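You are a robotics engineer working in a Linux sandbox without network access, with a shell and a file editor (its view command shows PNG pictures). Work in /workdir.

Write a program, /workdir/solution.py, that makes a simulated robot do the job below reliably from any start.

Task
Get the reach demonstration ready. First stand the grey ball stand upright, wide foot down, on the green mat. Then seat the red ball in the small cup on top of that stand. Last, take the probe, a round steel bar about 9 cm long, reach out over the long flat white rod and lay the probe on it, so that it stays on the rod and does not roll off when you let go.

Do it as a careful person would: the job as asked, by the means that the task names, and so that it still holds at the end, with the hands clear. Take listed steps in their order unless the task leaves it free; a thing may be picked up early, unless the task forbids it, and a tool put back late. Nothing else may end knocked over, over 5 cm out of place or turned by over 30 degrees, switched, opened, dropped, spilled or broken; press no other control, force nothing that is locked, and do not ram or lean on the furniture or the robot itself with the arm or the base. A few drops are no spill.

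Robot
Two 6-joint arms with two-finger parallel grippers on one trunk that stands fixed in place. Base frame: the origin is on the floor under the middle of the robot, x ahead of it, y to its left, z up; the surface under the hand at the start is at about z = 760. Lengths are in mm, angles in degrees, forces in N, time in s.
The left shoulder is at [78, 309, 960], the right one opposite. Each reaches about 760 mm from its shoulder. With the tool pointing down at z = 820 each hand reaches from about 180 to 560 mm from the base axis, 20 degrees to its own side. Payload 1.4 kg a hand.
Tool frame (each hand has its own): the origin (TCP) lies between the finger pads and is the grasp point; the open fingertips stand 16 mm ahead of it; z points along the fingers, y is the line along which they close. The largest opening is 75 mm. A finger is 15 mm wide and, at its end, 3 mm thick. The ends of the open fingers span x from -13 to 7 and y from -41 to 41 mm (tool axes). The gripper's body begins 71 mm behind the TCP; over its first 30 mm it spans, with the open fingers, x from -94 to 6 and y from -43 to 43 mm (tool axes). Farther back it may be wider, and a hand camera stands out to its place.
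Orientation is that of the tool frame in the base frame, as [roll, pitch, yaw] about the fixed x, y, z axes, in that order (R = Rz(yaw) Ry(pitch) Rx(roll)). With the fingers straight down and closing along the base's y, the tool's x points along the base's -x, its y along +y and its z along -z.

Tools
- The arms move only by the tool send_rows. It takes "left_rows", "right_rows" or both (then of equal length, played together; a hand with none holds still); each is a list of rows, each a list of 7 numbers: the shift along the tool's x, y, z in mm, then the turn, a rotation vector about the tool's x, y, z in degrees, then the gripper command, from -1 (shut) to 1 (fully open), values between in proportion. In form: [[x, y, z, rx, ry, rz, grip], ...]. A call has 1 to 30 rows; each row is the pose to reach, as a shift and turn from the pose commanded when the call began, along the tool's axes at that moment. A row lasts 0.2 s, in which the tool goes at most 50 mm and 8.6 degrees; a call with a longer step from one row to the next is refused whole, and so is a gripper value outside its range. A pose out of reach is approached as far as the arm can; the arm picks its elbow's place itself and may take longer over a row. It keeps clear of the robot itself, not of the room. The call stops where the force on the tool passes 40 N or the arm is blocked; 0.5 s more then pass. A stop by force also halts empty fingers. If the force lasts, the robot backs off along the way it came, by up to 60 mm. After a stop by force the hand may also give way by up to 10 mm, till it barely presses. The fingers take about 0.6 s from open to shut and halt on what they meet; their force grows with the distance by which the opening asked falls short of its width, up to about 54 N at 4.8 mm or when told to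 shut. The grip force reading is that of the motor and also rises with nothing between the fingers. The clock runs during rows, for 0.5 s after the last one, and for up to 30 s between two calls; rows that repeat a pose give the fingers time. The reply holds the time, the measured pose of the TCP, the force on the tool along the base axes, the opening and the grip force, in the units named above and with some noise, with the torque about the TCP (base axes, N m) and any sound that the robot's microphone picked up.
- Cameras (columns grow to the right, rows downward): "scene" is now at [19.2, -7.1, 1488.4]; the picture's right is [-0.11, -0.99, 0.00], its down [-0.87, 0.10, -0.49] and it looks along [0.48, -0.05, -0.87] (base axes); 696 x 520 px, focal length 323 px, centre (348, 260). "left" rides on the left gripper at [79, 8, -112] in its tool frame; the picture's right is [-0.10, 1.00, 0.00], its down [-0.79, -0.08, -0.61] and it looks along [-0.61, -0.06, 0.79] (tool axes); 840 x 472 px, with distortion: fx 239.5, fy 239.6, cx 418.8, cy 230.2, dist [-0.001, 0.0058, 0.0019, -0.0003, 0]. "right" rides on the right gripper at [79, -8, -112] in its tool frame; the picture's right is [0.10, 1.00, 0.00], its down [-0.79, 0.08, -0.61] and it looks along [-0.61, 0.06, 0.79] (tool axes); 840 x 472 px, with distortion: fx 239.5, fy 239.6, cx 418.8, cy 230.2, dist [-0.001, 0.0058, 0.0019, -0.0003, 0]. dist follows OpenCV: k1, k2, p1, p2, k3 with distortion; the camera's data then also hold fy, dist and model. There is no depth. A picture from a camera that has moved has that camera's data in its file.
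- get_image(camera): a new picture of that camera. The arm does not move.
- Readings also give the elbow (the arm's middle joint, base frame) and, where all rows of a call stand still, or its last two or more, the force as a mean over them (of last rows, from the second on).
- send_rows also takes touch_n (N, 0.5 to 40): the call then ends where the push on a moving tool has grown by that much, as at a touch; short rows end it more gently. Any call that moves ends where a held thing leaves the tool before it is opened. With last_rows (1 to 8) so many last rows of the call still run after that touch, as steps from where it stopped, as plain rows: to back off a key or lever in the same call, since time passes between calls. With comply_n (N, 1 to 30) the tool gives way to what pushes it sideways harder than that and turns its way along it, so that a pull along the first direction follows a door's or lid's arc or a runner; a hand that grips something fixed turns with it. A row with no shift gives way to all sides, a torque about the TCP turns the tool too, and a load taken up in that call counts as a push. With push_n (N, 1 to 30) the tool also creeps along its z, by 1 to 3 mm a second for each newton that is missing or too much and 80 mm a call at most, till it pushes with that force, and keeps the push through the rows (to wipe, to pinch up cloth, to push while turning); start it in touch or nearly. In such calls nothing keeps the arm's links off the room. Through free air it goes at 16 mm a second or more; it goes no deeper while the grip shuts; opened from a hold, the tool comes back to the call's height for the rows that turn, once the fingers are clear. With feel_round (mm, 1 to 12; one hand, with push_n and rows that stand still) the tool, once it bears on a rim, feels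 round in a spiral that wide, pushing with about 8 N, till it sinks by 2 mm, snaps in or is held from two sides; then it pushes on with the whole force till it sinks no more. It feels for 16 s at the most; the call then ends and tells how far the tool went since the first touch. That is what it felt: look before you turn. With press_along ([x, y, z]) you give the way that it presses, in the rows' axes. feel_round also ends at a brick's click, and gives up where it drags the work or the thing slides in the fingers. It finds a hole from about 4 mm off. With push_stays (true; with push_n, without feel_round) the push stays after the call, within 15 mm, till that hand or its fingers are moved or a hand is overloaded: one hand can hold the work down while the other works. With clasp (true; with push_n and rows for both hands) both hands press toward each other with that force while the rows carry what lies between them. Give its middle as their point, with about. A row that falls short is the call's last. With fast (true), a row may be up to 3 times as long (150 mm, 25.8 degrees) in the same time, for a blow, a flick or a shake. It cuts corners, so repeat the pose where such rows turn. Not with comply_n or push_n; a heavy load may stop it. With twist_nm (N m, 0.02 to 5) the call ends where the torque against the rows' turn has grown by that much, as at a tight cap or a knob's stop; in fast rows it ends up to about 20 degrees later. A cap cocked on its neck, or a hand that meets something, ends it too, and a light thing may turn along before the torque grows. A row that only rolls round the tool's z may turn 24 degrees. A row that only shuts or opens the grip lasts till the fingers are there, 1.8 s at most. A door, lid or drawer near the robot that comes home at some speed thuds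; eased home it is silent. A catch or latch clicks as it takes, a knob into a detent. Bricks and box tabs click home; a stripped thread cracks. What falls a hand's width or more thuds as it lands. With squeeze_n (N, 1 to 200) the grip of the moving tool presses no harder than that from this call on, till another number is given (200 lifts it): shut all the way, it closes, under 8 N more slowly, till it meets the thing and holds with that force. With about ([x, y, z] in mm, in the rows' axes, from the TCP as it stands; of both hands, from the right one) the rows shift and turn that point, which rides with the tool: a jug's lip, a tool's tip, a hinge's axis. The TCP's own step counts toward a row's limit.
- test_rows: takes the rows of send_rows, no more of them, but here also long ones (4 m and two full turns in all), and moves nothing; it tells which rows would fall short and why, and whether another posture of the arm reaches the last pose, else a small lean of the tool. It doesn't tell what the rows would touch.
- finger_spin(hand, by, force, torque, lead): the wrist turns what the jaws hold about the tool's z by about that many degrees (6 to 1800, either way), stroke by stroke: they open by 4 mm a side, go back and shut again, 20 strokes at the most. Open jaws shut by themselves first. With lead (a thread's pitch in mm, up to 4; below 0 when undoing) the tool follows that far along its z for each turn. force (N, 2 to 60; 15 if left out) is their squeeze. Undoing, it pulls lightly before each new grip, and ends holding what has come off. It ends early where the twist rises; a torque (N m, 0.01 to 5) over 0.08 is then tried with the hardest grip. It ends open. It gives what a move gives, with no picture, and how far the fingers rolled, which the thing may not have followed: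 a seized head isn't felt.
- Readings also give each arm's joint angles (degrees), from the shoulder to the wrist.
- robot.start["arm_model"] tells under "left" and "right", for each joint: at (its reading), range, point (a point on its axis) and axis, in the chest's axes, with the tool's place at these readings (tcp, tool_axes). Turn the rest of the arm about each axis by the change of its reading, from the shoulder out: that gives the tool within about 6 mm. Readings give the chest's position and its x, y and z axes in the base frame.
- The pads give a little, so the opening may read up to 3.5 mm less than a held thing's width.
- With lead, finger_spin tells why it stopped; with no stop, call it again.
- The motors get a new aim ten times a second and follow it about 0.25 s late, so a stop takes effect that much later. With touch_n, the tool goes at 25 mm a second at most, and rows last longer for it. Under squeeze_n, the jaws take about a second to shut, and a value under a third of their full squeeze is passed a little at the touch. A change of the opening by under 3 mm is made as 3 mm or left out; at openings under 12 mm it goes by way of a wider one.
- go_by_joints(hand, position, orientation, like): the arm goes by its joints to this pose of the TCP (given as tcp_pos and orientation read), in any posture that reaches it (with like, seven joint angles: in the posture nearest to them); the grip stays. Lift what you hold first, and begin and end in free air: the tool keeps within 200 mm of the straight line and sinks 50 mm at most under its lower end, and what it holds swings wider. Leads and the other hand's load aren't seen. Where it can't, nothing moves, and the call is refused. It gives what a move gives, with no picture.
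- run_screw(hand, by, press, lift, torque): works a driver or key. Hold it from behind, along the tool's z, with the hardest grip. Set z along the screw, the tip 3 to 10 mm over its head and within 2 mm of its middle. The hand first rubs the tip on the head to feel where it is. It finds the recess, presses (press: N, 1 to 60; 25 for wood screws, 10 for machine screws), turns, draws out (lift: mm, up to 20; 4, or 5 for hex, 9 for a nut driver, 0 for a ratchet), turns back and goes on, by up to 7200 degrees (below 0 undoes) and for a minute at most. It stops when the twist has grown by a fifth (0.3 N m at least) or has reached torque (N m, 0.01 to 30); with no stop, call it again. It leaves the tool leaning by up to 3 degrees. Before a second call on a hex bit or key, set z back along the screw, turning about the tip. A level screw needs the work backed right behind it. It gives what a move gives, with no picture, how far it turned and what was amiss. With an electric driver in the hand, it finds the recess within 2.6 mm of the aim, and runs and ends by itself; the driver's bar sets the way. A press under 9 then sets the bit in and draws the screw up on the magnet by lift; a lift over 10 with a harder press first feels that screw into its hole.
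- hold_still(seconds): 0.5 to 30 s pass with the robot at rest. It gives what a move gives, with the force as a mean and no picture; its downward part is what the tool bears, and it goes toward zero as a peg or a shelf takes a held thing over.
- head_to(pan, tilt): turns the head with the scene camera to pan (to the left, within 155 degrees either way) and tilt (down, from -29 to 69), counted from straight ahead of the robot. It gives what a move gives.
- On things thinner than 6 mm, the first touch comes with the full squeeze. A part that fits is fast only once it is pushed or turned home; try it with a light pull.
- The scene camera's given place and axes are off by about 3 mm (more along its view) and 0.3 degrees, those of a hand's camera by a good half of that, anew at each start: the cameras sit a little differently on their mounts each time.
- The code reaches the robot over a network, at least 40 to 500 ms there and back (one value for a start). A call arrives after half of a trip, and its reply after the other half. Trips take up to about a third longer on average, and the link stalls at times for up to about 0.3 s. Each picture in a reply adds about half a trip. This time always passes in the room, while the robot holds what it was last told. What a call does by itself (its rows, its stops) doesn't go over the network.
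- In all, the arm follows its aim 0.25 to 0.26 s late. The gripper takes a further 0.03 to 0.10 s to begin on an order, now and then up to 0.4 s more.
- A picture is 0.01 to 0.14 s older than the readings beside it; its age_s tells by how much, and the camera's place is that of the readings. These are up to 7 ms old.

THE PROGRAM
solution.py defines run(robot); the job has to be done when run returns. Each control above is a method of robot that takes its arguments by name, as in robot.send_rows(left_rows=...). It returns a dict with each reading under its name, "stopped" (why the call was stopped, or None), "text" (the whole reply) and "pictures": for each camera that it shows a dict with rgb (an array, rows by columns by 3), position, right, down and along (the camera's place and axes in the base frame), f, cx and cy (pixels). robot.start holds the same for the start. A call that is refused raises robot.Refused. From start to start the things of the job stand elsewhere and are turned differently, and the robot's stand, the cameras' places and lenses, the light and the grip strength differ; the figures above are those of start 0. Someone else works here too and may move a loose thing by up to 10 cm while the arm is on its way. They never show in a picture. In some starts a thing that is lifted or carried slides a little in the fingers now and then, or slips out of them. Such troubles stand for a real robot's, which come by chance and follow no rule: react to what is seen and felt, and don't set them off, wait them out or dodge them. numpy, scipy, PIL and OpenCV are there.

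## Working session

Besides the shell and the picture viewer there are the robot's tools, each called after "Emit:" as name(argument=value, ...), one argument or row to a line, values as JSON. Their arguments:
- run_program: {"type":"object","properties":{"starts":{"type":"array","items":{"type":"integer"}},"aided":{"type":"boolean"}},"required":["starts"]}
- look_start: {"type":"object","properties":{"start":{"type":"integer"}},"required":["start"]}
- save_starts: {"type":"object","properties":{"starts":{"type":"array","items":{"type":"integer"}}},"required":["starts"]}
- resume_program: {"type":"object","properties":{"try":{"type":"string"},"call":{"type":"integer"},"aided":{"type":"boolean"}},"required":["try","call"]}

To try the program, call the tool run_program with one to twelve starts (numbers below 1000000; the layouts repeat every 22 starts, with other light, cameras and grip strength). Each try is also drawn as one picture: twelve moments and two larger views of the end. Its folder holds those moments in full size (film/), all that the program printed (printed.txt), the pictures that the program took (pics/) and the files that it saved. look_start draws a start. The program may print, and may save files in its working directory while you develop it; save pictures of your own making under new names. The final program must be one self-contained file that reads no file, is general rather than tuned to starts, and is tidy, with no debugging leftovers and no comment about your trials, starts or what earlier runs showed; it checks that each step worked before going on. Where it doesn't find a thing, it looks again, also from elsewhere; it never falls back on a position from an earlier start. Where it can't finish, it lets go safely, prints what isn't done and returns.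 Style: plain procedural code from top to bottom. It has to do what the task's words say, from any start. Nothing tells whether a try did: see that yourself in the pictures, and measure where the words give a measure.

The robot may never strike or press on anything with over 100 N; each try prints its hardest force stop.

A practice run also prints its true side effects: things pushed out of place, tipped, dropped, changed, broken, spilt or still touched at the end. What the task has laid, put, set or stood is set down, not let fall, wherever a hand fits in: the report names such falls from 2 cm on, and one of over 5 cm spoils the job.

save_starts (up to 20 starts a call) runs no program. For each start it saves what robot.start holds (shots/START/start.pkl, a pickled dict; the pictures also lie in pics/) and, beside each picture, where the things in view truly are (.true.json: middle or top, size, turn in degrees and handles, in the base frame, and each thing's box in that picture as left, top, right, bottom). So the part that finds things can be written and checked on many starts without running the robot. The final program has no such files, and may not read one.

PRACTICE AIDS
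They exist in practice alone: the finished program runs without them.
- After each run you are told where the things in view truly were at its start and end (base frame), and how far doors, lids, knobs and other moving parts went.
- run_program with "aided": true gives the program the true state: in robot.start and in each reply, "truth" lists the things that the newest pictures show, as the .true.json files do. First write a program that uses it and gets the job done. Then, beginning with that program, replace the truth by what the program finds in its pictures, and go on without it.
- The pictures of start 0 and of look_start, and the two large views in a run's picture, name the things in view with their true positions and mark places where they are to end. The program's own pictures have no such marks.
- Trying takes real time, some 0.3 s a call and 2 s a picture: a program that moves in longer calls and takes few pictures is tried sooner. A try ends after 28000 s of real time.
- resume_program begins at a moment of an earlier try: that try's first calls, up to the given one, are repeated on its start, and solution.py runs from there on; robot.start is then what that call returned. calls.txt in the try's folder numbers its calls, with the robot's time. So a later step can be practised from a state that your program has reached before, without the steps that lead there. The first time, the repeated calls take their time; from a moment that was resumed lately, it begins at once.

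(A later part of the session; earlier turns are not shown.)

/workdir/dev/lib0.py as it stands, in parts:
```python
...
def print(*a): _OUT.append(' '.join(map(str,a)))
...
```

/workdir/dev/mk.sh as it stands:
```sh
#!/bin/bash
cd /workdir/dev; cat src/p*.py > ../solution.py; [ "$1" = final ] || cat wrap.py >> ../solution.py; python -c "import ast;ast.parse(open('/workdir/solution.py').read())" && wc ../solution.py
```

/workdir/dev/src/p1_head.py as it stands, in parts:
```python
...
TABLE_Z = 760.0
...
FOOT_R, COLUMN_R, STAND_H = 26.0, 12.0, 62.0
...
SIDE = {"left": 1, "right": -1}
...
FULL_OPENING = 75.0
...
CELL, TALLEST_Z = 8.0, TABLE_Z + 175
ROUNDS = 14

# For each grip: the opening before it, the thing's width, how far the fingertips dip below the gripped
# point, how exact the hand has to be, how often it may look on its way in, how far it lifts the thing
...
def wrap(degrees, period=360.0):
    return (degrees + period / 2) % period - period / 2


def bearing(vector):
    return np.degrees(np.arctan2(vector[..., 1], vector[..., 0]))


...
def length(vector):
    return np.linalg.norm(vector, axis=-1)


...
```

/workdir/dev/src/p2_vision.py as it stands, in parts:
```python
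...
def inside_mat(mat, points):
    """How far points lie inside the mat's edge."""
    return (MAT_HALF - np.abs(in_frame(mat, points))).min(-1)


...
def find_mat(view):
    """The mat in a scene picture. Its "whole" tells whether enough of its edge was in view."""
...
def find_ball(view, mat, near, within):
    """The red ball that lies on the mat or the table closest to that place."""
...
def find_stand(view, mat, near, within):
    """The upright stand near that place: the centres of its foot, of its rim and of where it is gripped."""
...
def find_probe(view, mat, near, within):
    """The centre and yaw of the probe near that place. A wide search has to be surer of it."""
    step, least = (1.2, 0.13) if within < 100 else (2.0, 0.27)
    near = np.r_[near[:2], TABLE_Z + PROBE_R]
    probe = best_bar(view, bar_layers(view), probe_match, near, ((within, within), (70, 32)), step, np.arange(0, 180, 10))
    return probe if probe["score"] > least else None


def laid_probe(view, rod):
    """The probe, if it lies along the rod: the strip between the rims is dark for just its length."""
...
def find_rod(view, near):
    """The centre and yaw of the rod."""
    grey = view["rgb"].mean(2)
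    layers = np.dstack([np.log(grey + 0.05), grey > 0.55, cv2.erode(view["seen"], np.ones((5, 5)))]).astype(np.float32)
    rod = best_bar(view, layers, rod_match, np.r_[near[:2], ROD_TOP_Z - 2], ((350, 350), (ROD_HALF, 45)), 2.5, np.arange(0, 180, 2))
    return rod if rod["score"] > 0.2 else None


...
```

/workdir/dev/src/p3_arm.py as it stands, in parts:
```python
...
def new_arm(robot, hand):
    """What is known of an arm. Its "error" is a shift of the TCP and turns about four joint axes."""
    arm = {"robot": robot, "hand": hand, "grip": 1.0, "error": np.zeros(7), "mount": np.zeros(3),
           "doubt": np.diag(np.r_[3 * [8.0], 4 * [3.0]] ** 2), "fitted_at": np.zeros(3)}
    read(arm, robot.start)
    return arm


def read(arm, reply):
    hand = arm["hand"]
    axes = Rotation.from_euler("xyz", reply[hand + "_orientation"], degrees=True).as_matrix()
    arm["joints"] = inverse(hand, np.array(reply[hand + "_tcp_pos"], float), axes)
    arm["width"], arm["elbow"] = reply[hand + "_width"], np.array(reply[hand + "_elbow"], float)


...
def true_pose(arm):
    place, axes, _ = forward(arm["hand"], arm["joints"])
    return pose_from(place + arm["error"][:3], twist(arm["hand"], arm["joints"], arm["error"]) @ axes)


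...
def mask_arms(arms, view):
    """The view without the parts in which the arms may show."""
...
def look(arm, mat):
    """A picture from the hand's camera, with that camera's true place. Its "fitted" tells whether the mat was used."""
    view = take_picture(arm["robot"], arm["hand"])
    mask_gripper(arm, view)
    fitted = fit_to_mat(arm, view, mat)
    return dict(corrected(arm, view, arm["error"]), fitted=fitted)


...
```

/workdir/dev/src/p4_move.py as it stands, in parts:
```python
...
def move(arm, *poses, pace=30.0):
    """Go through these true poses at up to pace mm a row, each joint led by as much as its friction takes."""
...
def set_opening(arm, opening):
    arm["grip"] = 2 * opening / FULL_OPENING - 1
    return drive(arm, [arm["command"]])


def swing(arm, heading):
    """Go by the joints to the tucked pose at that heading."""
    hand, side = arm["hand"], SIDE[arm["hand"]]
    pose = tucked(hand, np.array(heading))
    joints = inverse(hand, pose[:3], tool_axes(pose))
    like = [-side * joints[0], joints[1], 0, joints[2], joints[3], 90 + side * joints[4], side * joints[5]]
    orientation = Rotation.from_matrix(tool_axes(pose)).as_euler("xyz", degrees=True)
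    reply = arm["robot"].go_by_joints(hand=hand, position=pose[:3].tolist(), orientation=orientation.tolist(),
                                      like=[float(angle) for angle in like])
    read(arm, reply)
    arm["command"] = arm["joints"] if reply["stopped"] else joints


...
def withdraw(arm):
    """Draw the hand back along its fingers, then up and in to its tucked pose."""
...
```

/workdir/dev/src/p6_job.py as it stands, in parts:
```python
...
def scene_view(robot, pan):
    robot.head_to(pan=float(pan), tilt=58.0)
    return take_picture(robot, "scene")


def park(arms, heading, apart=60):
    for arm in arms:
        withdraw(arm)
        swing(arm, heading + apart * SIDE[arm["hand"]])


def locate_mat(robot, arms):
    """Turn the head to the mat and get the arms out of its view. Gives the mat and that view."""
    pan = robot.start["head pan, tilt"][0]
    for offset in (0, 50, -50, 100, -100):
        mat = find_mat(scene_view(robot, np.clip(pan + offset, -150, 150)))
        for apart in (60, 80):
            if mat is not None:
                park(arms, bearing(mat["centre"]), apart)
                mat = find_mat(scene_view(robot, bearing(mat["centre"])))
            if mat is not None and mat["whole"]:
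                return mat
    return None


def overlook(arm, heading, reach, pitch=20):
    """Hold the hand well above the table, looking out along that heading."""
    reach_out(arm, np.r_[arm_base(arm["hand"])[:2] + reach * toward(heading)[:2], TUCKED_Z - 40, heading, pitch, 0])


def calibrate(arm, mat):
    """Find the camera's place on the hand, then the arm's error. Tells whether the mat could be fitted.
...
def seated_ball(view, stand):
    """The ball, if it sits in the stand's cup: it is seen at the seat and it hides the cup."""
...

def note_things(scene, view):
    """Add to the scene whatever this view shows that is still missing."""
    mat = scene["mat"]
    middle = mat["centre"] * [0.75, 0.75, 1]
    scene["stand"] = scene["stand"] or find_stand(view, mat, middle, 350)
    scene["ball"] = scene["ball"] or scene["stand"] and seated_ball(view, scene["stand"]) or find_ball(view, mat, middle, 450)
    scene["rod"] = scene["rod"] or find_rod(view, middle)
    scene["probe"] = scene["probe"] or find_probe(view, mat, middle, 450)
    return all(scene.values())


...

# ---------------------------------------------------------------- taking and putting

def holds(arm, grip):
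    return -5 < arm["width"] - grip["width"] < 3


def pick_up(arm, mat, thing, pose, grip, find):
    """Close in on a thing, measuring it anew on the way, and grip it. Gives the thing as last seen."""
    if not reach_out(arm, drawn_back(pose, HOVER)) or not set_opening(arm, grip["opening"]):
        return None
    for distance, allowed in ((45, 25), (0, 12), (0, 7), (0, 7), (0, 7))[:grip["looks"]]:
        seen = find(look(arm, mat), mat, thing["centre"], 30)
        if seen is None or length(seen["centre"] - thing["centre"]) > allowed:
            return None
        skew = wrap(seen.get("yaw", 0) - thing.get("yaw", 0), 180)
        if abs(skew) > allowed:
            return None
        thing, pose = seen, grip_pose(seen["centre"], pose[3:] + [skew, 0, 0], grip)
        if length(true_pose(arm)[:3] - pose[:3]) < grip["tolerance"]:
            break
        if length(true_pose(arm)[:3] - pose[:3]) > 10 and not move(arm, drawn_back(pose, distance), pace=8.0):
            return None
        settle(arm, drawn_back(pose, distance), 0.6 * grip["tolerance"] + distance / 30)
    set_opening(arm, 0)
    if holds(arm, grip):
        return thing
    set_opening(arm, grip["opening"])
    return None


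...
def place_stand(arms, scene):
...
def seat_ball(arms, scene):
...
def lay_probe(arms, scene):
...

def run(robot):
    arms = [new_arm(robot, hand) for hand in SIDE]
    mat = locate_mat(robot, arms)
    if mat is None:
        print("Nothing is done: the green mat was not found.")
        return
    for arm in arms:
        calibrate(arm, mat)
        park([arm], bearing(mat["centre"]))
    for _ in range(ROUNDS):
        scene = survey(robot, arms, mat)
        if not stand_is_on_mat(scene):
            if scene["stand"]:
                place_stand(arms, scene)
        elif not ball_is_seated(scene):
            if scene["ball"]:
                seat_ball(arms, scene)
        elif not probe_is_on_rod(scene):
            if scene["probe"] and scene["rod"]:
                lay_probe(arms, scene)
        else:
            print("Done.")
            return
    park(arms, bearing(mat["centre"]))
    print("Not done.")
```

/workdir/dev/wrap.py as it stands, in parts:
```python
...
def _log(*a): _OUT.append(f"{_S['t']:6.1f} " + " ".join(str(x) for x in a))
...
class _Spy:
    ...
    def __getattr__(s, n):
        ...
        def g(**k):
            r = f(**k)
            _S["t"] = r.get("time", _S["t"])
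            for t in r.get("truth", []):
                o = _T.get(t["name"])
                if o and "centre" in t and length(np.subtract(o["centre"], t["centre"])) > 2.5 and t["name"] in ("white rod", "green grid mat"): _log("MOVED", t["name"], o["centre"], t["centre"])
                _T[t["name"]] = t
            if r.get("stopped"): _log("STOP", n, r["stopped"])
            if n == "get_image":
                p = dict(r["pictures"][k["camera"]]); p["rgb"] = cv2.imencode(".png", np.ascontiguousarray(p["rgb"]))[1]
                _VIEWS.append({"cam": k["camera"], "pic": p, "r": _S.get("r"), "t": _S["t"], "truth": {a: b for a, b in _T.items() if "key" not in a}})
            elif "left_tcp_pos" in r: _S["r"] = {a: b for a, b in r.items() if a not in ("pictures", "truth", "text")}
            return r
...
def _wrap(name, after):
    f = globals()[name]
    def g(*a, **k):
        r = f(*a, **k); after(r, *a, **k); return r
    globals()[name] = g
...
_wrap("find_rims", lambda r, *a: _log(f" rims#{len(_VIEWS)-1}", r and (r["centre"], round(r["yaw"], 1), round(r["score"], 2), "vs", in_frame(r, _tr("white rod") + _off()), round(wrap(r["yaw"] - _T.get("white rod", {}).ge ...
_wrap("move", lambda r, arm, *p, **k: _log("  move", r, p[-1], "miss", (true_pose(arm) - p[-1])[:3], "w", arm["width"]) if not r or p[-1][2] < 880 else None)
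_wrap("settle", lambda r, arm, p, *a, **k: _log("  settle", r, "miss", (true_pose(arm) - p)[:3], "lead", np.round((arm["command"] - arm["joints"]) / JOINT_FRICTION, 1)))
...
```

View /tmp/a.png

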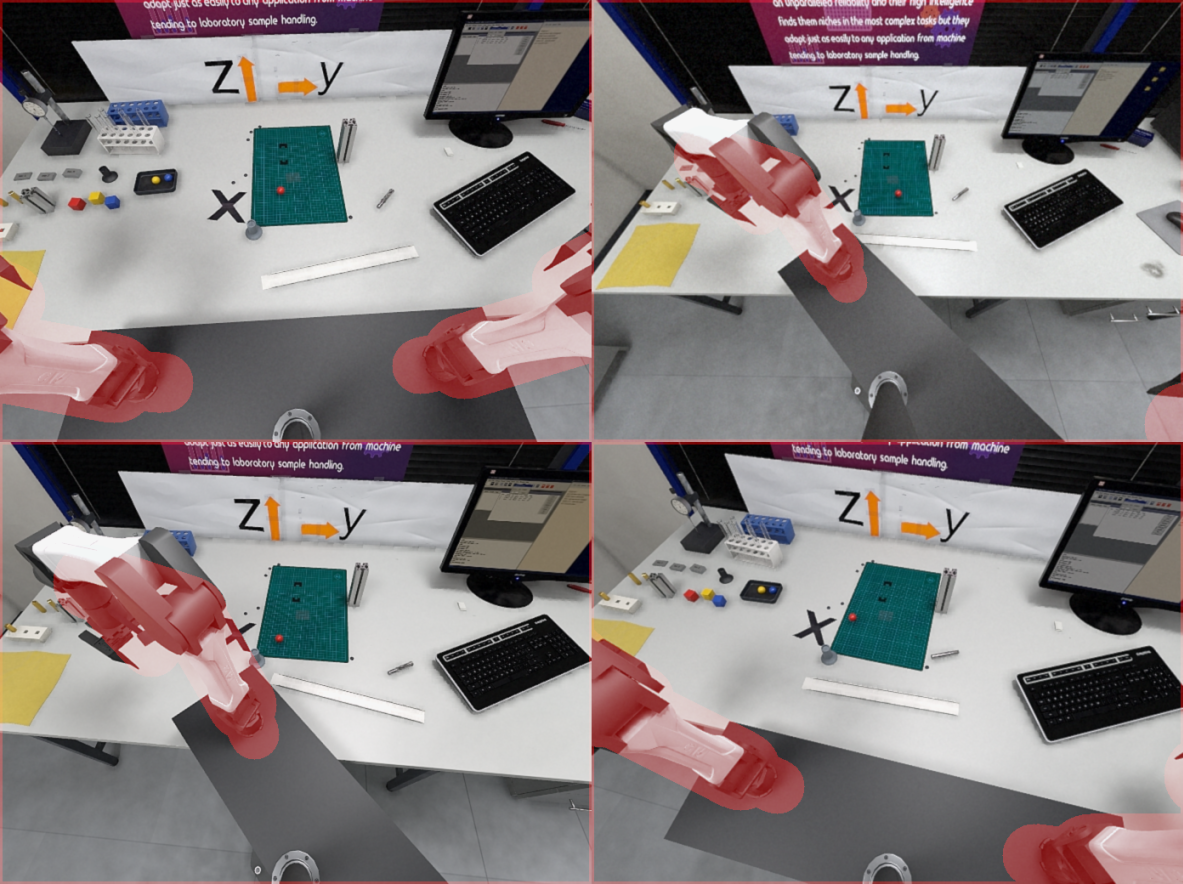

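```bash
cd /workdir/dev; python - <<'E'
def sub(path, a, b, n=1):
    s=open(path).read(); assert s.count(a)>=1, (path,a); open(path,'w').write(s.replace(a,b) if n==0 else s.replace(a,b,n))
def between(path,a,b,new):
    s=open(path).read(); i=s.index(a); j=s.index(b,i) if b else len(s); open(path,'w').write(s[:i]+new+s[j:])
p='src/p6_job.py'
sub(p,'Gives the mat and that view."""','Gives the mat."""')
between(p,'def note_things','# ---------------------------------------------------------------- taking','''def note_things(scene, view, arms):
    """Add to the scene whatever this view shows that is still missing. Tells whether all is found."""
    mat = scene["mat"]
    middle = mat["centre"] * [0.75, 0.75, 1]
    scene["stand"] = scene["stand"] or find_stand(view, mat, middle, 350)
    if scene["stand"]:
        scene["ball"] = scene["ball"] or seated_ball(view, scene["stand"])
    scene["ball"] = scene["ball"] or find_ball(view, mat, middle, 450)
    scene["rod"] = scene["rod"] or find_rod(view, middle)
    if scene["rod"]:
        scene["probe"] = scene["probe"] or laid_probe(view, scene["rod"])
    scene["probe"] = scene["probe"] or find_probe(mask_arms(arms, view), mat, middle, 450)
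    return all(scene.values())


def survey(robot, arms, mat):
    """Find the things with the scene camera and, where it doesn't show one, with the hands' cameras."""
    heading = bearing(mat["centre"])
    park(arms, heading)
    view = scene_view(robot, heading)
    now = find_mat(view)
    if now and now["whole"] and length(now["centre"] - mat["centre"]) + 4 * abs(wrap(now["yaw"] - mat["yaw"], 180)) > 6:
        mat = now
    scene = {"view": view, "mat": mat, "stand": None, "ball": None, "probe": None, "rod": None}
    found = note_things(scene, view, arms)
    for offset, reach, pitch in ((0, 240, 0), (-35, 360, 20), (45, 240, 0), (-55, 240, 0), (10, 400, 25)):
        for arm in arms:
            if not found:
                overlook(arm, heading + offset * SIDE[arm["hand"]], reach, pitch)
                found = note_things(scene, look(arm, mat), [other for other in arms if other is not arm])
                park([arm], heading)
    return scene


def steps_left(scene):
    """The steps that the scene doesn't show as done, in their order."""
    stand, ball, probe = scene["stand"], scene["ball"], scene["probe"]
    done = [stand and inside_mat(scene["mat"], stand["foot"]) > FOOT_R + 6, ball and "seated" in ball, probe and "laid" in probe]
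    return [step for step, is_done in zip(STEPS, done) if not is_done]


''')
between(p,'def run(robot)',None,'''def let_go(arm):
    """Lower whatever the hand still holds till it bears, open, and draw the hand clear."""
    if arm["grip"] == -1 and arm["width"] > 5:
        pose = true_pose(arm)
        move(arm, np.r_[pose[:2], TABLE_Z + arm["grip_height"], pose[3:]], pace=6.0)
        set_opening(arm, FULL_OPENING)
    withdraw(arm)


def run(robot):
    arms = [new_arm(robot, hand) for hand in SIDE]
    left, blind = list(STEPS), 0
    try:
        mat = locate_mat(robot, arms)
        if mat is None:
            print("Nothing is done: the green mat was not found.")
            return
        for arm in arms:
            calibrate(arm, mat)
            park([arm], bearing(mat["centre"]))
        for attempt in range(ROUNDS + 1):
            scene = survey(robot, arms, mat)
            mat, left = scene["mat"], steps_left(scene)
            if not left or attempt == ROUNDS:
                break
            missing = [thing for thing in STEPS[left[0]] if not scene[thing]]
            blind = blind + 1 if missing else 0
            if blind == 2:
                print("Not found:", ", ".join(missing))
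                break
            if missing:
                continue
            if left[0] == "stand on the mat":
                place_stand(arms, scene)
            elif left[0] == "ball in the cup":
                seat_ball(arms, scene)
            else:
                lay_probe(arms, scene)
    except robot.Refused as refusal:
        print("The robot refused a call:", refusal)
        for arm in arms:
            let_go(arm)
    print("Not done: " + ", ".join(left) if left else "Done: " + ", ".join(STEPS))
''')
sub('src/p1_head.py','ROUNDS = 14\n','''ROUNDS = 14
STEPS = {"stand on the mat": ["stand"], "ball in the cup": ["stand", "ball"], "probe on the rod": ["probe", "rod"]}
''')
sub(p,'''    if holds(arm, grip):
        return thing
''','''    if holds(arm, grip):
        arm["taken_at"] = true_pose(arm)
        return thing
''')
sub(p,'TABLE_Z + arm["grip_height"]','arm["taken_at"][2]')
sub(p,'return -5 < arm','return -7 < arm')
p='src/p4_move.py'
sub(p,'''    reply = arm["robot"].go_by_joints(hand=hand, position=pose[:3].tolist(), orientation=orientation.tolist(),
                                      like=[float(angle) for angle in like])
    read(arm, reply)
''','''    reply = arm["robot"].go_by_joints(hand=hand, position=pose[:3].tolist(), orientation=orientation.tolist(),
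                                      like=[float(angle) for angle in like])
    read(arm, reply)
''')
s=open('wrap.py').read()
s=s.replace('_wrap("move"','''_wrap("laid_probe", lambda r, *a: _log(" laid", r and round(r["score"], 2)))
_wrap("move"''',1)
s=s.replace('''_log("STOP", n, r["stopped"])''','''_log("STOP", n, r["stopped"], r.get("left_width"), r.get("right_width"))
            if "hear" in r.get("text", "") or "sound" in r.get("text", ""): _log("SOUND", [l for l in r["text"].splitlines() if "hear" in l or "sound" in l][0][:100])''')
open('wrap.py','w').write(s)
E
./mk.sh
```

```text
 1291  8398 64102 ../solution.py
```

Emit:
run_program(
  starts=[8,9,10,11,14,15],
  aided=true,
)

```text
start 8: the program ran to its end; ended at 228 s after 158 calls; force stops 0; side effects: none; picture: runs/014_start8/film.png
truly, at the start (base frame, mm): grey ball stand middle [389.0, 300.0, 793.0], turned -90.0 degrees; green grid mat middle [636.0, 160.0, 761.0], turned -90.0 degrees; red ball middle [451.0, 226.0, 775.0], turned 36.0 degrees; ball stand cup top [387.0, 300.0, 819.0], turned -90.0 degrees; steel probe middle [556.0, -83.0, 768.0], turned 109.0 degrees; white rod middle [303.0, 133.0, 764.0], turned 84.0 degrees; esc key middle [407.0, -299.0, 793.0], slid to -0.0 (shut 0.0, open 3.0); grave key middle [387.0, -309.0, 791.0], slid to -0.0 (shut 0.0, open 3.0); media web key middle [435.0, -290.0, 793.0], slid to -0.0 (shut 0.0, open 1.0); tab key middle [372.0, -322.0, 790.0], slid to -0.0 (shut 0.0, open 3.0); caps key middle [356.0, -332.0, 788.0], slid to -0.0 (shut 0.0, open 3.0); one key middle [396.0, -326.0, 791.0], slid to -0.0 (shut 0.0, open 3.0); media mail key middle [443.0, -307.0, 793.0], slid to -0.0 (shut 0.0, open 1.0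); ctrl key middle [321.0, -347.0, 785.0], slid to -0.0 (shut 0.0, open 3.0); shift key middle [342.0, -345.0, 787.0], slid to -0.0 (shut 0.0, open 3.0); letter q key middle [383.0, -343.0, 790.0], slid to -0.0 (shut 0.0, open 3.0)
truly, at the end (base frame, mm): grey ball stand middle [567.0, 255.0, 794.0], turned -135.0 degrees; green grid mat middle [636.0, 160.0, 761.0], turned -90.0 degrees; red ball middle [567.0, 255.0, 834.0], turned 26.0 degrees; ball stand cup top [567.0, 255.0, 820.0], turned -135.0 degrees; steel probe middle [299.0, 103.0, 770.0], turned 85.0 degrees; white rod middle [303.0, 133.0, 764.0], turned 84.0 degrees; alt key middle [344.0, -392.0, 785.0], slid to -0.0 (shut 0.0, open 3.0); fn key middle [333.0, -371.0, 785.0], slid to -0.0 (shut 0.0, open 3.0); space key middle [379.0, -462.0, 785.0], slid to -0.0 (shut 0.0, open 3.0); ctrl key middle [321.0, -347.0, 785.0], slid to -0.0 (shut 0.0, open 3.0); letter x key middle [364.0, -390.0, 787.0], slid to -0.0 (shut 0.0, open 3.0); letter c key middle [373.0, -407.0, 787.0], slid to -0.0 (shut 0.0, open 3.0); letter z key middle [355.0, -373.0, 787.0], slid to -0.0 (shut 0.0, open 3.0); letter v key middle [381.0, -424.0, 787.0], slid to -0.0 (shut 0.0, open 3.0); letter b key middle [390.0, -441.0, 787.0], slid to -0.0 (shut 0.0, open 3.0); shift key middle [342.0, -345.0, 787.0], slid to -0.0 (shut 0.0, open 3.0)
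truly, parts that move: esc key slides from 0 (shut) to 3 (open) mm: -0 at the start, -0 to -0 on the way, -0 at the end; grave key slides from 0 (shut) to 3 (open) mm: -0 at the start, -0 to -0 on the way, -0 at the end; media web key slides from 0 (shut) to 1 (open) mm: -0 at the start, -0 to -0 on the way, -0 at the end; tab key slides from 0 (shut) to 3 (open) mm: -0 at the start, -0 to -0 on the way, -0 at the end; caps key slides from 0 (shut) to 3 (open) mm: -0 at the start, -0 to -0 on the way, -0 at the end; one key slides from 0 (shut) to 3 (open) mm: -0 at the start, -0 to -0 on the way, -0 at the end; media mail key slides from 0 (shut) to 1 (open) mm: -0 at the start, -0 to -0 on the way, -0 at the end; ctrl key slides from 0 (shut) to 3 (open) mm: -0 at the start, -0 to -0 on the way, -0 at the end
Done: stand on the mat, ball in the cup, probe on the rod
t 227.6 pics 38 tries 3 stops 0

start 9: the program ran to its end; ended at 314 s after 180 calls; force stops 0; side effects: none; picture: runs/014_start9/film.png
truly, at the start (base frame, mm): grey ball stand middle [387.0, 49.0, 793.0], turned 179.0 degrees; green grid mat middle [636.0, -40.0, 761.0], turned -90.0 degrees; red ball middle [571.0, -19.0, 775.0], turned 123.0 degrees; ball stand cup top [385.0, 49.0, 819.0], turned 179.0 degrees; steel probe middle [598.0, -273.0, 768.0], turned -150.0 degrees; white rod middle [271.0, -202.0, 764.0], turned -98.0 degrees; blue cube middle [520.0, 550.0, 775.0], turned -79.0 degrees; media web key middle [435.0, -490.0, 793.0], slid to -0.0 (shut 0.0, open 1.0); esc key middle [407.0, -499.0, 793.0], slid to -0.0 (shut 0.0, open 3.0); aluminium profile post middle [678.0, -214.0, 840.0], turned -88.0 degrees; grave key middle [387.0, -509.0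, 791.0], slid to -0.0 (shut 0.0, open 3.0); yellow cube middle [540.0, 605.0, 775.0], turned -88.0 degrees; yellow ball middle [603.0, 430.0, 777.0], turned -90.0 degrees; media mail key middle [443.0, -507.0, 793.0], slid to -0.0 (shut 0.0, open 1.0); tab key middle [372.0, -522.0, 790.0], slid to -0.0 (shut 0.0, open 3.0); black ball tray middle [600.0, 430.0, 771.0], turned -86.0 degrees
truly, at the end (base frame, mm): grey ball stand middle [457.0, 55.0, 794.0], turned 134.0 degrees; green grid mat middle [636.0, -40.0, 761.0], turned -90.0 degrees; red ball middle [457.0, 55.0, 834.0], turned 90.0 degrees; ball stand cup top [457.0, 55.0, 820.0], turned 134.0 degrees; steel probe middle [274.0, -149.0, 770.0], turned -98.0 degrees; white rod middle [270.0, -201.0, 764.0], turned -98.0 degrees; ctrl key middle [321.0, -547.0, 785.0], slid to -0.0 (shut 0.0, open 3.0); fn key middle [333.0, -571.0, 785.0], slid to -0.0 (shut 0.0, open 3.0); shift key middle [342.0, -545.0, 787.0], slid to -0.0 (shut 0.0, open 3.0); caps key middle [356.0, -532.0, 788.0], slid to -0.0 (shut 0.0, open 3.0); alt key middle [344.0, -592.0, 785.0], slid to -0.0 (shut 0.0, open 3.0); letter z key middle [355.0, -573.0, 787.0], slid to -0.0 (shut 0.0, open 3.0); letter a key middle [368.0, -556.0, 788.0], slid to -0.0 (shut 0.0, open 3.0); tab key middle [372.0, -522.0, 790.0], slid to -0.0 (shut 0.0, open 3.0); letter x key middle [364.0, -590.0, 787.0], slid to -0.0 (shut 0.0, open 3.0); letter s key middle [377.0, -573.0, 788.0], slid to -0.0 (shut 0.0, open 3.0)
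truly, parts that move: media web key slides from 0 (shut) to 1 (open) mm: -0 at the start, -0 to -0 on the way, -0 at the end; esc key slides from 0 (shut) to 3 (open) mm: -0 at the start, -0 to -0 on the way, -0 at the end; grave key slides from 0 (shut) to 3 (open) mm: -0 at the start, -0 to -0 on the way, -0 at the end; media mail key slides from 0 (shut) to 1 (open) mm: -0 at the start, -0 to -0 on the way, -0 at the end; tab key slides from 0 (shut) to 3 (open) mm: -0 at the start, -0 to -0 on the way, -0 at the end; one key slides from 0 (shut) to 3 (open) mm: -0 at the start, -0 to -0 on the way, -0 at the end; caps key slides from 0 (shut) to 3 (open) mm: -0 at the start, -0 to -0 on the way, -0 at the end; media find key slides from 0 (shut) to 1 (open) mm: -0 at the start, -0 to -0 on the way, -0 at the end
Done: stand on the mat, ball in the cup, probe on the rod
t 313.2 pics 46 tries 3 stops 0

start 10: the program ran to its end; ended at 363 s after 198 calls; force stops 0; side effects: none; picture: runs/014_start10/film.png
truly, at the start (base frame, mm): grey ball stand middle [389.0, 200.0, 793.0], turned -90.0 degrees; green grid mat middle [636.0, 60.0, 761.0], turned -90.0 degrees; red ball middle [547.0, 8.0, 775.0], turned 127.0 degrees; ball stand cup top [387.0, 200.0, 819.0], turned -90.0 degrees; steel probe middle [488.0, -207.0, 768.0], turned 156.0 degrees; white rod middle [292.0, -39.0, 764.0], turned 96.0 degrees; paper letter x middle [498.0, 287.0, 762.0], turned -90.0 degrees; esc key middle [407.0, -399.0, 793.0], slid to -0.0 (shut 0.0, open 3.0); grave key middle [387.0, -409.0, 791.0], slid to -0.0 (shut 0.0, open 3.0); media web key middle [435.0, -390.0, 793.0], slid to -0.0 (shut 0.0, open 1.0); tab key middle [372.0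, -422.0, 790.0], slid to -0.0 (shut 0.0, open 3.0); caps key middle [356.0, -432.0, 788.0], slid to -0.0 (shut 0.0, open 3.0); one key middle [396.0, -426.0, 791.0], slid to -0.0 (shut 0.0, open 3.0); media mail key middle [443.0, -407.0, 793.0], slid to -0.0 (shut 0.0, open 1.0); black notched shim middle [672.0, 99.0, 764.0], turned -90.0 degrees; ctrl key middle [321.0, -447.0, 785.0], slid to -0.0 (shut 0.0, open 3.0)
truly, at the end (base frame, mm): grey ball stand middle [550.0, 145.0, 794.0], turned -17.0 degrees; green grid mat middle [636.0, 60.0, 761.0], turned -90.0 degrees; red ball middle [550.0, 145.0, 834.0], turned 152.0 degrees; ball stand cup top [550.0, 145.0, 820.0], turned -17.0 degrees; steel probe middle [291.0, -49.0, 770.0], turned -84.0 degrees; white rod middle [292.0, -39.0, 764.0], turned 97.0 degrees; ctrl key middle [321.0, -447.0, 785.0], slid to -0.0 (shut 0.0, open 3.0); fn key middle [333.0, -471.0, 785.0], slid to -0.0 (shut 0.0, open 3.0); alt key middle [344.0, -492.0, 785.0], slid to -0.0 (shut 0.0, open 3.0); shift key middle [342.0, -445.0, 787.0], slid to -0.0 (shut 0.0, open 3.0); letter z key middle [355.0, -473.0, 787.0], slid to -0.0 (shut 0.0, open 3.0); letter x key middle [364.0, -490.0, 787.0], slid to -0.0 (shut 0.0, open 3.0); caps key middle [356.0, -432.0, 788.0], slid to -0.0 (shut 0.0, open 3.0); letter c key middle [373.0, -507.0, 787.0], slid to -0.0 (shut 0.0, open 3.0); letter a key middle [368.0, -456.0, 788.0], slid to -0.0 (shut 0.0, open 3.0); letter s key middle [377.0, -473.0, 788.0], slid to -0.0 (shut 0.0, open 3.0)
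truly, parts that move: esc key slides from 0 (shut) to 3 (open) mm: -0 at the start, -0 to -0 on the way, -0 at the end; grave key slides from 0 (shut) to 3 (open) mm: -0 at the start, -0 to -0 on the way, -0 at the end; media web key slides from 0 (shut) to 1 (open) mm: -0 at the start, -0 to -0 on the way, -0 at the end; tab key slides from 0 (shut) to 3 (open) mm: -0 at the start, -0 to -0 on the way, -0 at the end; caps key slides from 0 (shut) to 3 (open) mm: -0 at the start, -0 to -0 on the way, -0 at the end; one key slides from 0 (shut) to 3 (open) mm: -0 at the start, -0 to -0 on the way, -0 at the end; media mail key slides from 0 (shut) to 1 (open) mm: -0 at the start, -0 to -0 on the way, -0 at the end; ctrl key slides from 0 (shut) to 3 (open) mm: -0 at the start, -0 to -0 on the way, -0 at the end
Done: stand on the mat, ball in the cup, probe on the rod
t 362.5 pics 47 tries 5 stops 0

start 11: the program ran to its end; ended at 284 s after 196 calls; force stops 0; side effects: none; picture: runs/014_start11/film.png
truly, at the start (base frame, mm): grey ball stand middle [389.0, 200.0, 793.0], turned -90.0 degrees; green grid mat middle [636.0, 60.0, 761.0], turned -90.0 degrees; red ball middle [575.0, 126.0, 775.0], turned -98.0 degrees; ball stand cup top [387.0, 200.0, 819.0], turned -90.0 degrees; steel probe middle [585.0, -193.0, 768.0], turned -170.0 degrees; white rod middle [348.0, -106.0, 764.0], turned -95.0 degrees; paper letter x middle [498.0, 287.0, 762.0], turned -90.0 degrees; esc key middle [407.0, -399.0, 793.0], slid to -0.0 (shut 0.0, open 3.0); media web key middle [435.0, -390.0, 793.0], slid to -0.0 (shut 0.0, open 1.0); grave key middle [387.0, -409.0, 791.0], slid to -0.0 (shut 0.0, open 3.0); tab key middle [372.0,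 -422.0, 790.0], slid to -0.0 (shut 0.0, open 3.0); media mail key middle [443.0, -407.0, 793.0], slid to -0.0 (shut 0.0, open 1.0); one key middle [396.0, -426.0, 791.0], slid to -0.0 (shut 0.0, open 3.0); caps key middle [356.0, -432.0, 788.0], slid to -0.0 (shut 0.0, open 3.0); shift key middle [342.0, -445.0, 787.0], slid to -0.0 (shut 0.0, open 3.0); function one key middle [424.0, -433.0, 793.0], slid to -0.0 (shut 0.0, open 3.0)
truly, at the end (base frame, mm): grey ball stand middle [461.0, 35.0, 794.0], turned -90.0 degrees; green grid mat middle [636.0, 60.0, 761.0], turned -90.0 degrees; red ball middle [461.0, 35.0, 834.0], turned -143.0 degrees; ball stand cup top [461.0, 35.0, 820.0], turned -90.0 degrees; steel probe middle [345.0, -103.0, 770.0], turned -95.0 degrees; white rod middle [347.0, -106.0, 764.0], turned -95.0 degrees; ctrl key middle [321.0, -447.0, 785.0], slid to -0.0 (shut 0.0, open 3.0); fn key middle [333.0, -471.0, 785.0], slid to -0.0 (shut 0.0, open 3.0); alt key middle [344.0, -492.0, 785.0], slid to -0.0 (shut 0.0, open 3.0); shift key middle [342.0, -445.0, 787.0], slid to -0.0 (shut 0.0, open 3.0); letter z key middle [355.0, -473.0, 787.0], slid to -0.0 (shut 0.0, open 3.0); letter x key middle [364.0, -490.0, 787.0], slid to -0.0 (shut 0.0, open 3.0); caps key middle [356.0, -432.0, 788.0], slid to -0.0 (shut 0.0, open 3.0); letter a key middle [368.0, -456.0, 788.0], slid to -0.0 (shut 0.0, open 3.0); letter c key middle [373.0, -507.0, 787.0], slid to -0.0 (shut 0.0, open 3.0); letter s key middle [377.0, -473.0, 788.0], slid to -0.0 (shut 0.0, open 3.0)
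truly, parts that move: esc key slides from 0 (shut) to 3 (open) mm: -0 at the start, -0 to -0 on the way, -0 at the end; media web key slides from 0 (shut) to 1 (open) mm: -0 at the start, -0 to -0 on the way, -0 at the end; grave key slides from 0 (shut) to 3 (open) mm: -0 at the start, -0 to -0 on the way, -0 at the end; tab key slides from 0 (shut) to 3 (open) mm: -0 at the start, -0 to -0 on the way, -0 at the end; media mail key slides from 0 (shut) to 1 (open) mm: -0 at the start, -0 to -0 on the way, -0 at the end; one key slides from 0 (shut) to 3 (open) mm: -0 at the start, -0 to -0 on the way, -0 at the end; caps key slides from 0 (shut) to 3 (open) mm: -0 at the start, -0 to -0 on the way, -0 at the end; shift key slides from 0 (shut) to 3 (open) mm: -0 at the start, -0 to -0 on the way, -0 at the end
Done: stand on the mat, ball in the cup, probe on the rod
t 283.4 pics 49 tries 3 stops 0

start 14: the program ran to its end; ended at 265 s after 173 calls; force stops 0; side effects: none; picture: runs/014_start14/film.png
truly, at the start (base frame, mm): grey ball stand middle [389.0, 150.0, 793.0], turned -90.0 degrees; green grid mat middle [636.0, 10.0, 761.0], turned -90.0 degrees; red ball middle [449.0, 132.0, 775.0], turned -56.0 degrees; ball stand cup top [387.0, 150.0, 819.0], turned -90.0 degrees; steel probe middle [414.0, -189.0, 768.0], turned -165.0 degrees; white rod middle [281.0, 3.0, 764.0], turned -96.0 degrees; paper letter x middle [498.0, 237.0, 762.0], turned -90.0 degrees; blue ball middle [611.0, 440.0, 777.0], turned -90.0 degrees; yellow ball middle [603.0, 480.0, 777.0], turned -90.0 degrees; black ball tray middle [600.0, 480.0, 771.0], turned -86.0 degrees; esc key middle [407.0, -449.0, 793.0], slid to -0.0 (shut 0.0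, open 3.0); black notched shim middle [672.0, 49.0, 764.0], turned -90.0 degrees; grave key middle [387.0, -459.0, 791.0], slid to -0.0 (shut 0.0, open 3.0); media web key middle [435.0, -440.0, 793.0], slid to -0.0 (shut 0.0, open 1.0); tab key middle [372.0, -472.0, 790.0], slid to -0.0 (shut 0.0, open 3.0)
truly, at the end (base frame, mm): grey ball stand middle [463.0, 18.0, 794.0], turned -75.0 degrees; green grid mat middle [636.0, 10.0, 761.0], turned -90.0 degrees; red ball middle [463.0, 18.0, 834.0], turned -14.0 degrees; ball stand cup top [463.0, 18.0, 820.0], turned -75.0 degrees; steel probe middle [287.0, 57.0, 770.0], turned -96.0 degrees; white rod middle [281.0, 3.0, 764.0], turned -96.0 degrees; ctrl key middle [321.0, -497.0, 785.0], slid to -0.0 (shut 0.0, open 3.0); fn key middle [333.0, -521.0, 785.0], slid to -0.0 (shut 0.0, open 3.0); shift key middle [342.0, -495.0, 787.0], slid to -0.0 (shut 0.0, open 3.0); alt key middle [344.0, -542.0, 785.0], slid to -0.0 (shut 0.0, open 3.0); letter z key middle [355.0, -523.0, 787.0], slid to -0.0 (shut 0.0, open 3.0); caps key middle [356.0, -482.0, 788.0], slid to -0.0 (shut 0.0, open 3.0); letter a key middle [368.0, -506.0, 788.0], slid to -0.0 (shut 0.0, open 3.0); letter x key middle [364.0, -540.0, 787.0], slid to -0.0 (shut 0.0, open 3.0); tab key middle [372.0, -472.0, 790.0], slid to -0.0 (shut 0.0, open 3.0); letter s key middle [377.0, -523.0, 788.0], slid to -0.0 (shut 0.0, open 3.0)
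truly, parts that move: esc key slides from 0 (shut) to 3 (open) mm: -0 at the start, -0 to -0 on the way, -0 at the end; grave key slides from 0 (shut) to 3 (open) mm: -0 at the start, -0 to -0 on the way, -0 at the end; media web key slides from 0 (shut) to 1 (open) mm: -0 at the start, -0 to -0 on the way, -0 at the end; tab key slides from 0 (shut) to 3 (open) mm: -0 at the start, -0 to -0 on the way, -0 at the end; ctrl key slides from 0 (shut) to 3 (open) mm: -0 at the start, -0 to -0 on the way, -0 at the end; fn key slides from 0 (shut) to 3 (open) mm: -0 at the start, -0 to -0 on the way, -0 at the end; shift key slides from 0 (shut) to 3 (open) mm: -0 at the start, -0 to -0 on the way, -0 at the end; alt key slides from 0 (shut) to 3 (open) mm: -0 at the start, -0 to -0 on the way, -0 at the end
Done: stand on the mat, ball in the cup, probe on the rod
t 264.3 pics 43 tries 3 stops 0

start 15: the program ran to its end; ended at 337 s after 215 calls; force stops 0; side effects: none; picture: runs/014_start15/film.png
truly, at the start (base frame, mm): grey ball stand middle [389.0, 300.0, 793.0], turned -90.0 degrees; green grid mat middle [636.0, 160.0, 761.0], turned -90.0 degrees; red ball middle [449.0, 159.0, 775.0], turned -10.0 degrees; ball stand cup top [387.0, 300.0, 819.0], turned -90.0 degrees; steel probe middle [600.0, -173.0, 768.0], turned 91.0 degrees; white rod middle [251.0, 107.0, 764.0], turned 86.0 degrees; paper letter x middle [498.0, 387.0, 762.0], turned -90.0 degrees; esc key middle [407.0, -299.0, 793.0], slid to -0.0 (shut 0.0, open 3.0); grave key middle [387.0, -309.0, 791.0], slid to -0.0 (shut 0.0, open 3.0); media web key middle [435.0, -290.0, 793.0], slid to -0.0 (shut 0.0, open 1.0); tab key middle [372.0, -322.0, 790.0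], slid to -0.0 (shut 0.0, open 3.0); caps key middle [356.0, -332.0, 788.0], slid to -0.0 (shut 0.0, open 3.0); one key middle [396.0, -326.0, 791.0], slid to -0.0 (shut 0.0, open 3.0); media mail key middle [443.0, -307.0, 793.0], slid to -0.0 (shut 0.0, open 1.0); ctrl key middle [321.0, -347.0, 785.0], slid to -0.0 (shut 0.0, open 3.0); shift key middle [342.0, -345.0, 787.0], slid to -0.0 (shut 0.0, open 3.0)
truly, at the end (base frame, mm): grey ball stand middle [539.0, 240.0, 794.0], turned -102.0 degrees; green grid mat middle [636.0, 160.0, 761.0], turned -90.0 degrees; red ball middle [539.0, 240.0, 834.0], turned 31.0 degrees; ball stand cup top [539.0, 240.0, 820.0], turned -102.0 degrees; steel probe middle [251.0, 101.0, 770.0], turned 86.0 degrees; white rod middle [261.0, 106.0, 764.0], turned 86.0 degrees; alt key middle [344.0, -392.0, 785.0], slid to -0.0 (shut 0.0, open 3.0); space key middle [379.0, -462.0, 785.0], slid to -0.0 (shut 0.0, open 3.0); fn key middle [333.0, -371.0, 785.0], slid to -0.0 (shut 0.0, open 3.0); letter c key middle [373.0, -407.0, 787.0], slid to -0.0 (shut 0.0, open 3.0); letter v key middle [381.0, -424.0, 787.0], slid to -0.0 (shut 0.0, open 3.0); letter x key middle [364.0, -390.0, 787.0], slid to -0.0 (shut 0.0, open 3.0); ctrl key middle [321.0, -347.0, 785.0], slid to -0.0 (shut 0.0, open 3.0); letter b key middle [390.0, -441.0, 787.0], slid to -0.0 (shut 0.0, open 3.0); letter z key middle [355.0, -373.0, 787.0], slid to -0.0 (shut 0.0, open 3.0); letter n key middle [398.0, -458.0, 787.0], slid to -0.0 (shut 0.0, open 3.0)
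truly, parts that move: esc key slides from 0 (shut) to 3 (open) mm: -0 at the start, -0 to -0 on the way, -0 at the end; grave key slides from 0 (shut) to 3 (open) mm: -0 at the start, -0 to -0 on the way, -0 at the end; media web key slides from 0 (shut) to 1 (open) mm: -0 at the start, -0 to -0 on the way, -0 at the end; tab key slides from 0 (shut) to 3 (open) mm: -0 at the start, -0 to -0 on the way, -0 at the end; caps key slides from 0 (shut) to 3 (open) mm: -0 at the start, -0 to -0 on the way, -0 at the end; one key slides from 0 (shut) to 3 (open) mm: -0 at the start, -0 to -0 on the way, -0 at the end; media mail key slides from 0 (shut) to 1 (open) mm: -0 at the start, -0 to -0 on the way, -0 at the end; ctrl key slides from 0 (shut) to 3 (open) mm: -0 at the start, -0 to -0 on the way, -0 at the end
Done: stand on the mat, ball in the cup, probe on the rod
t 336.3 pics 50 tries 7 stops 0
```

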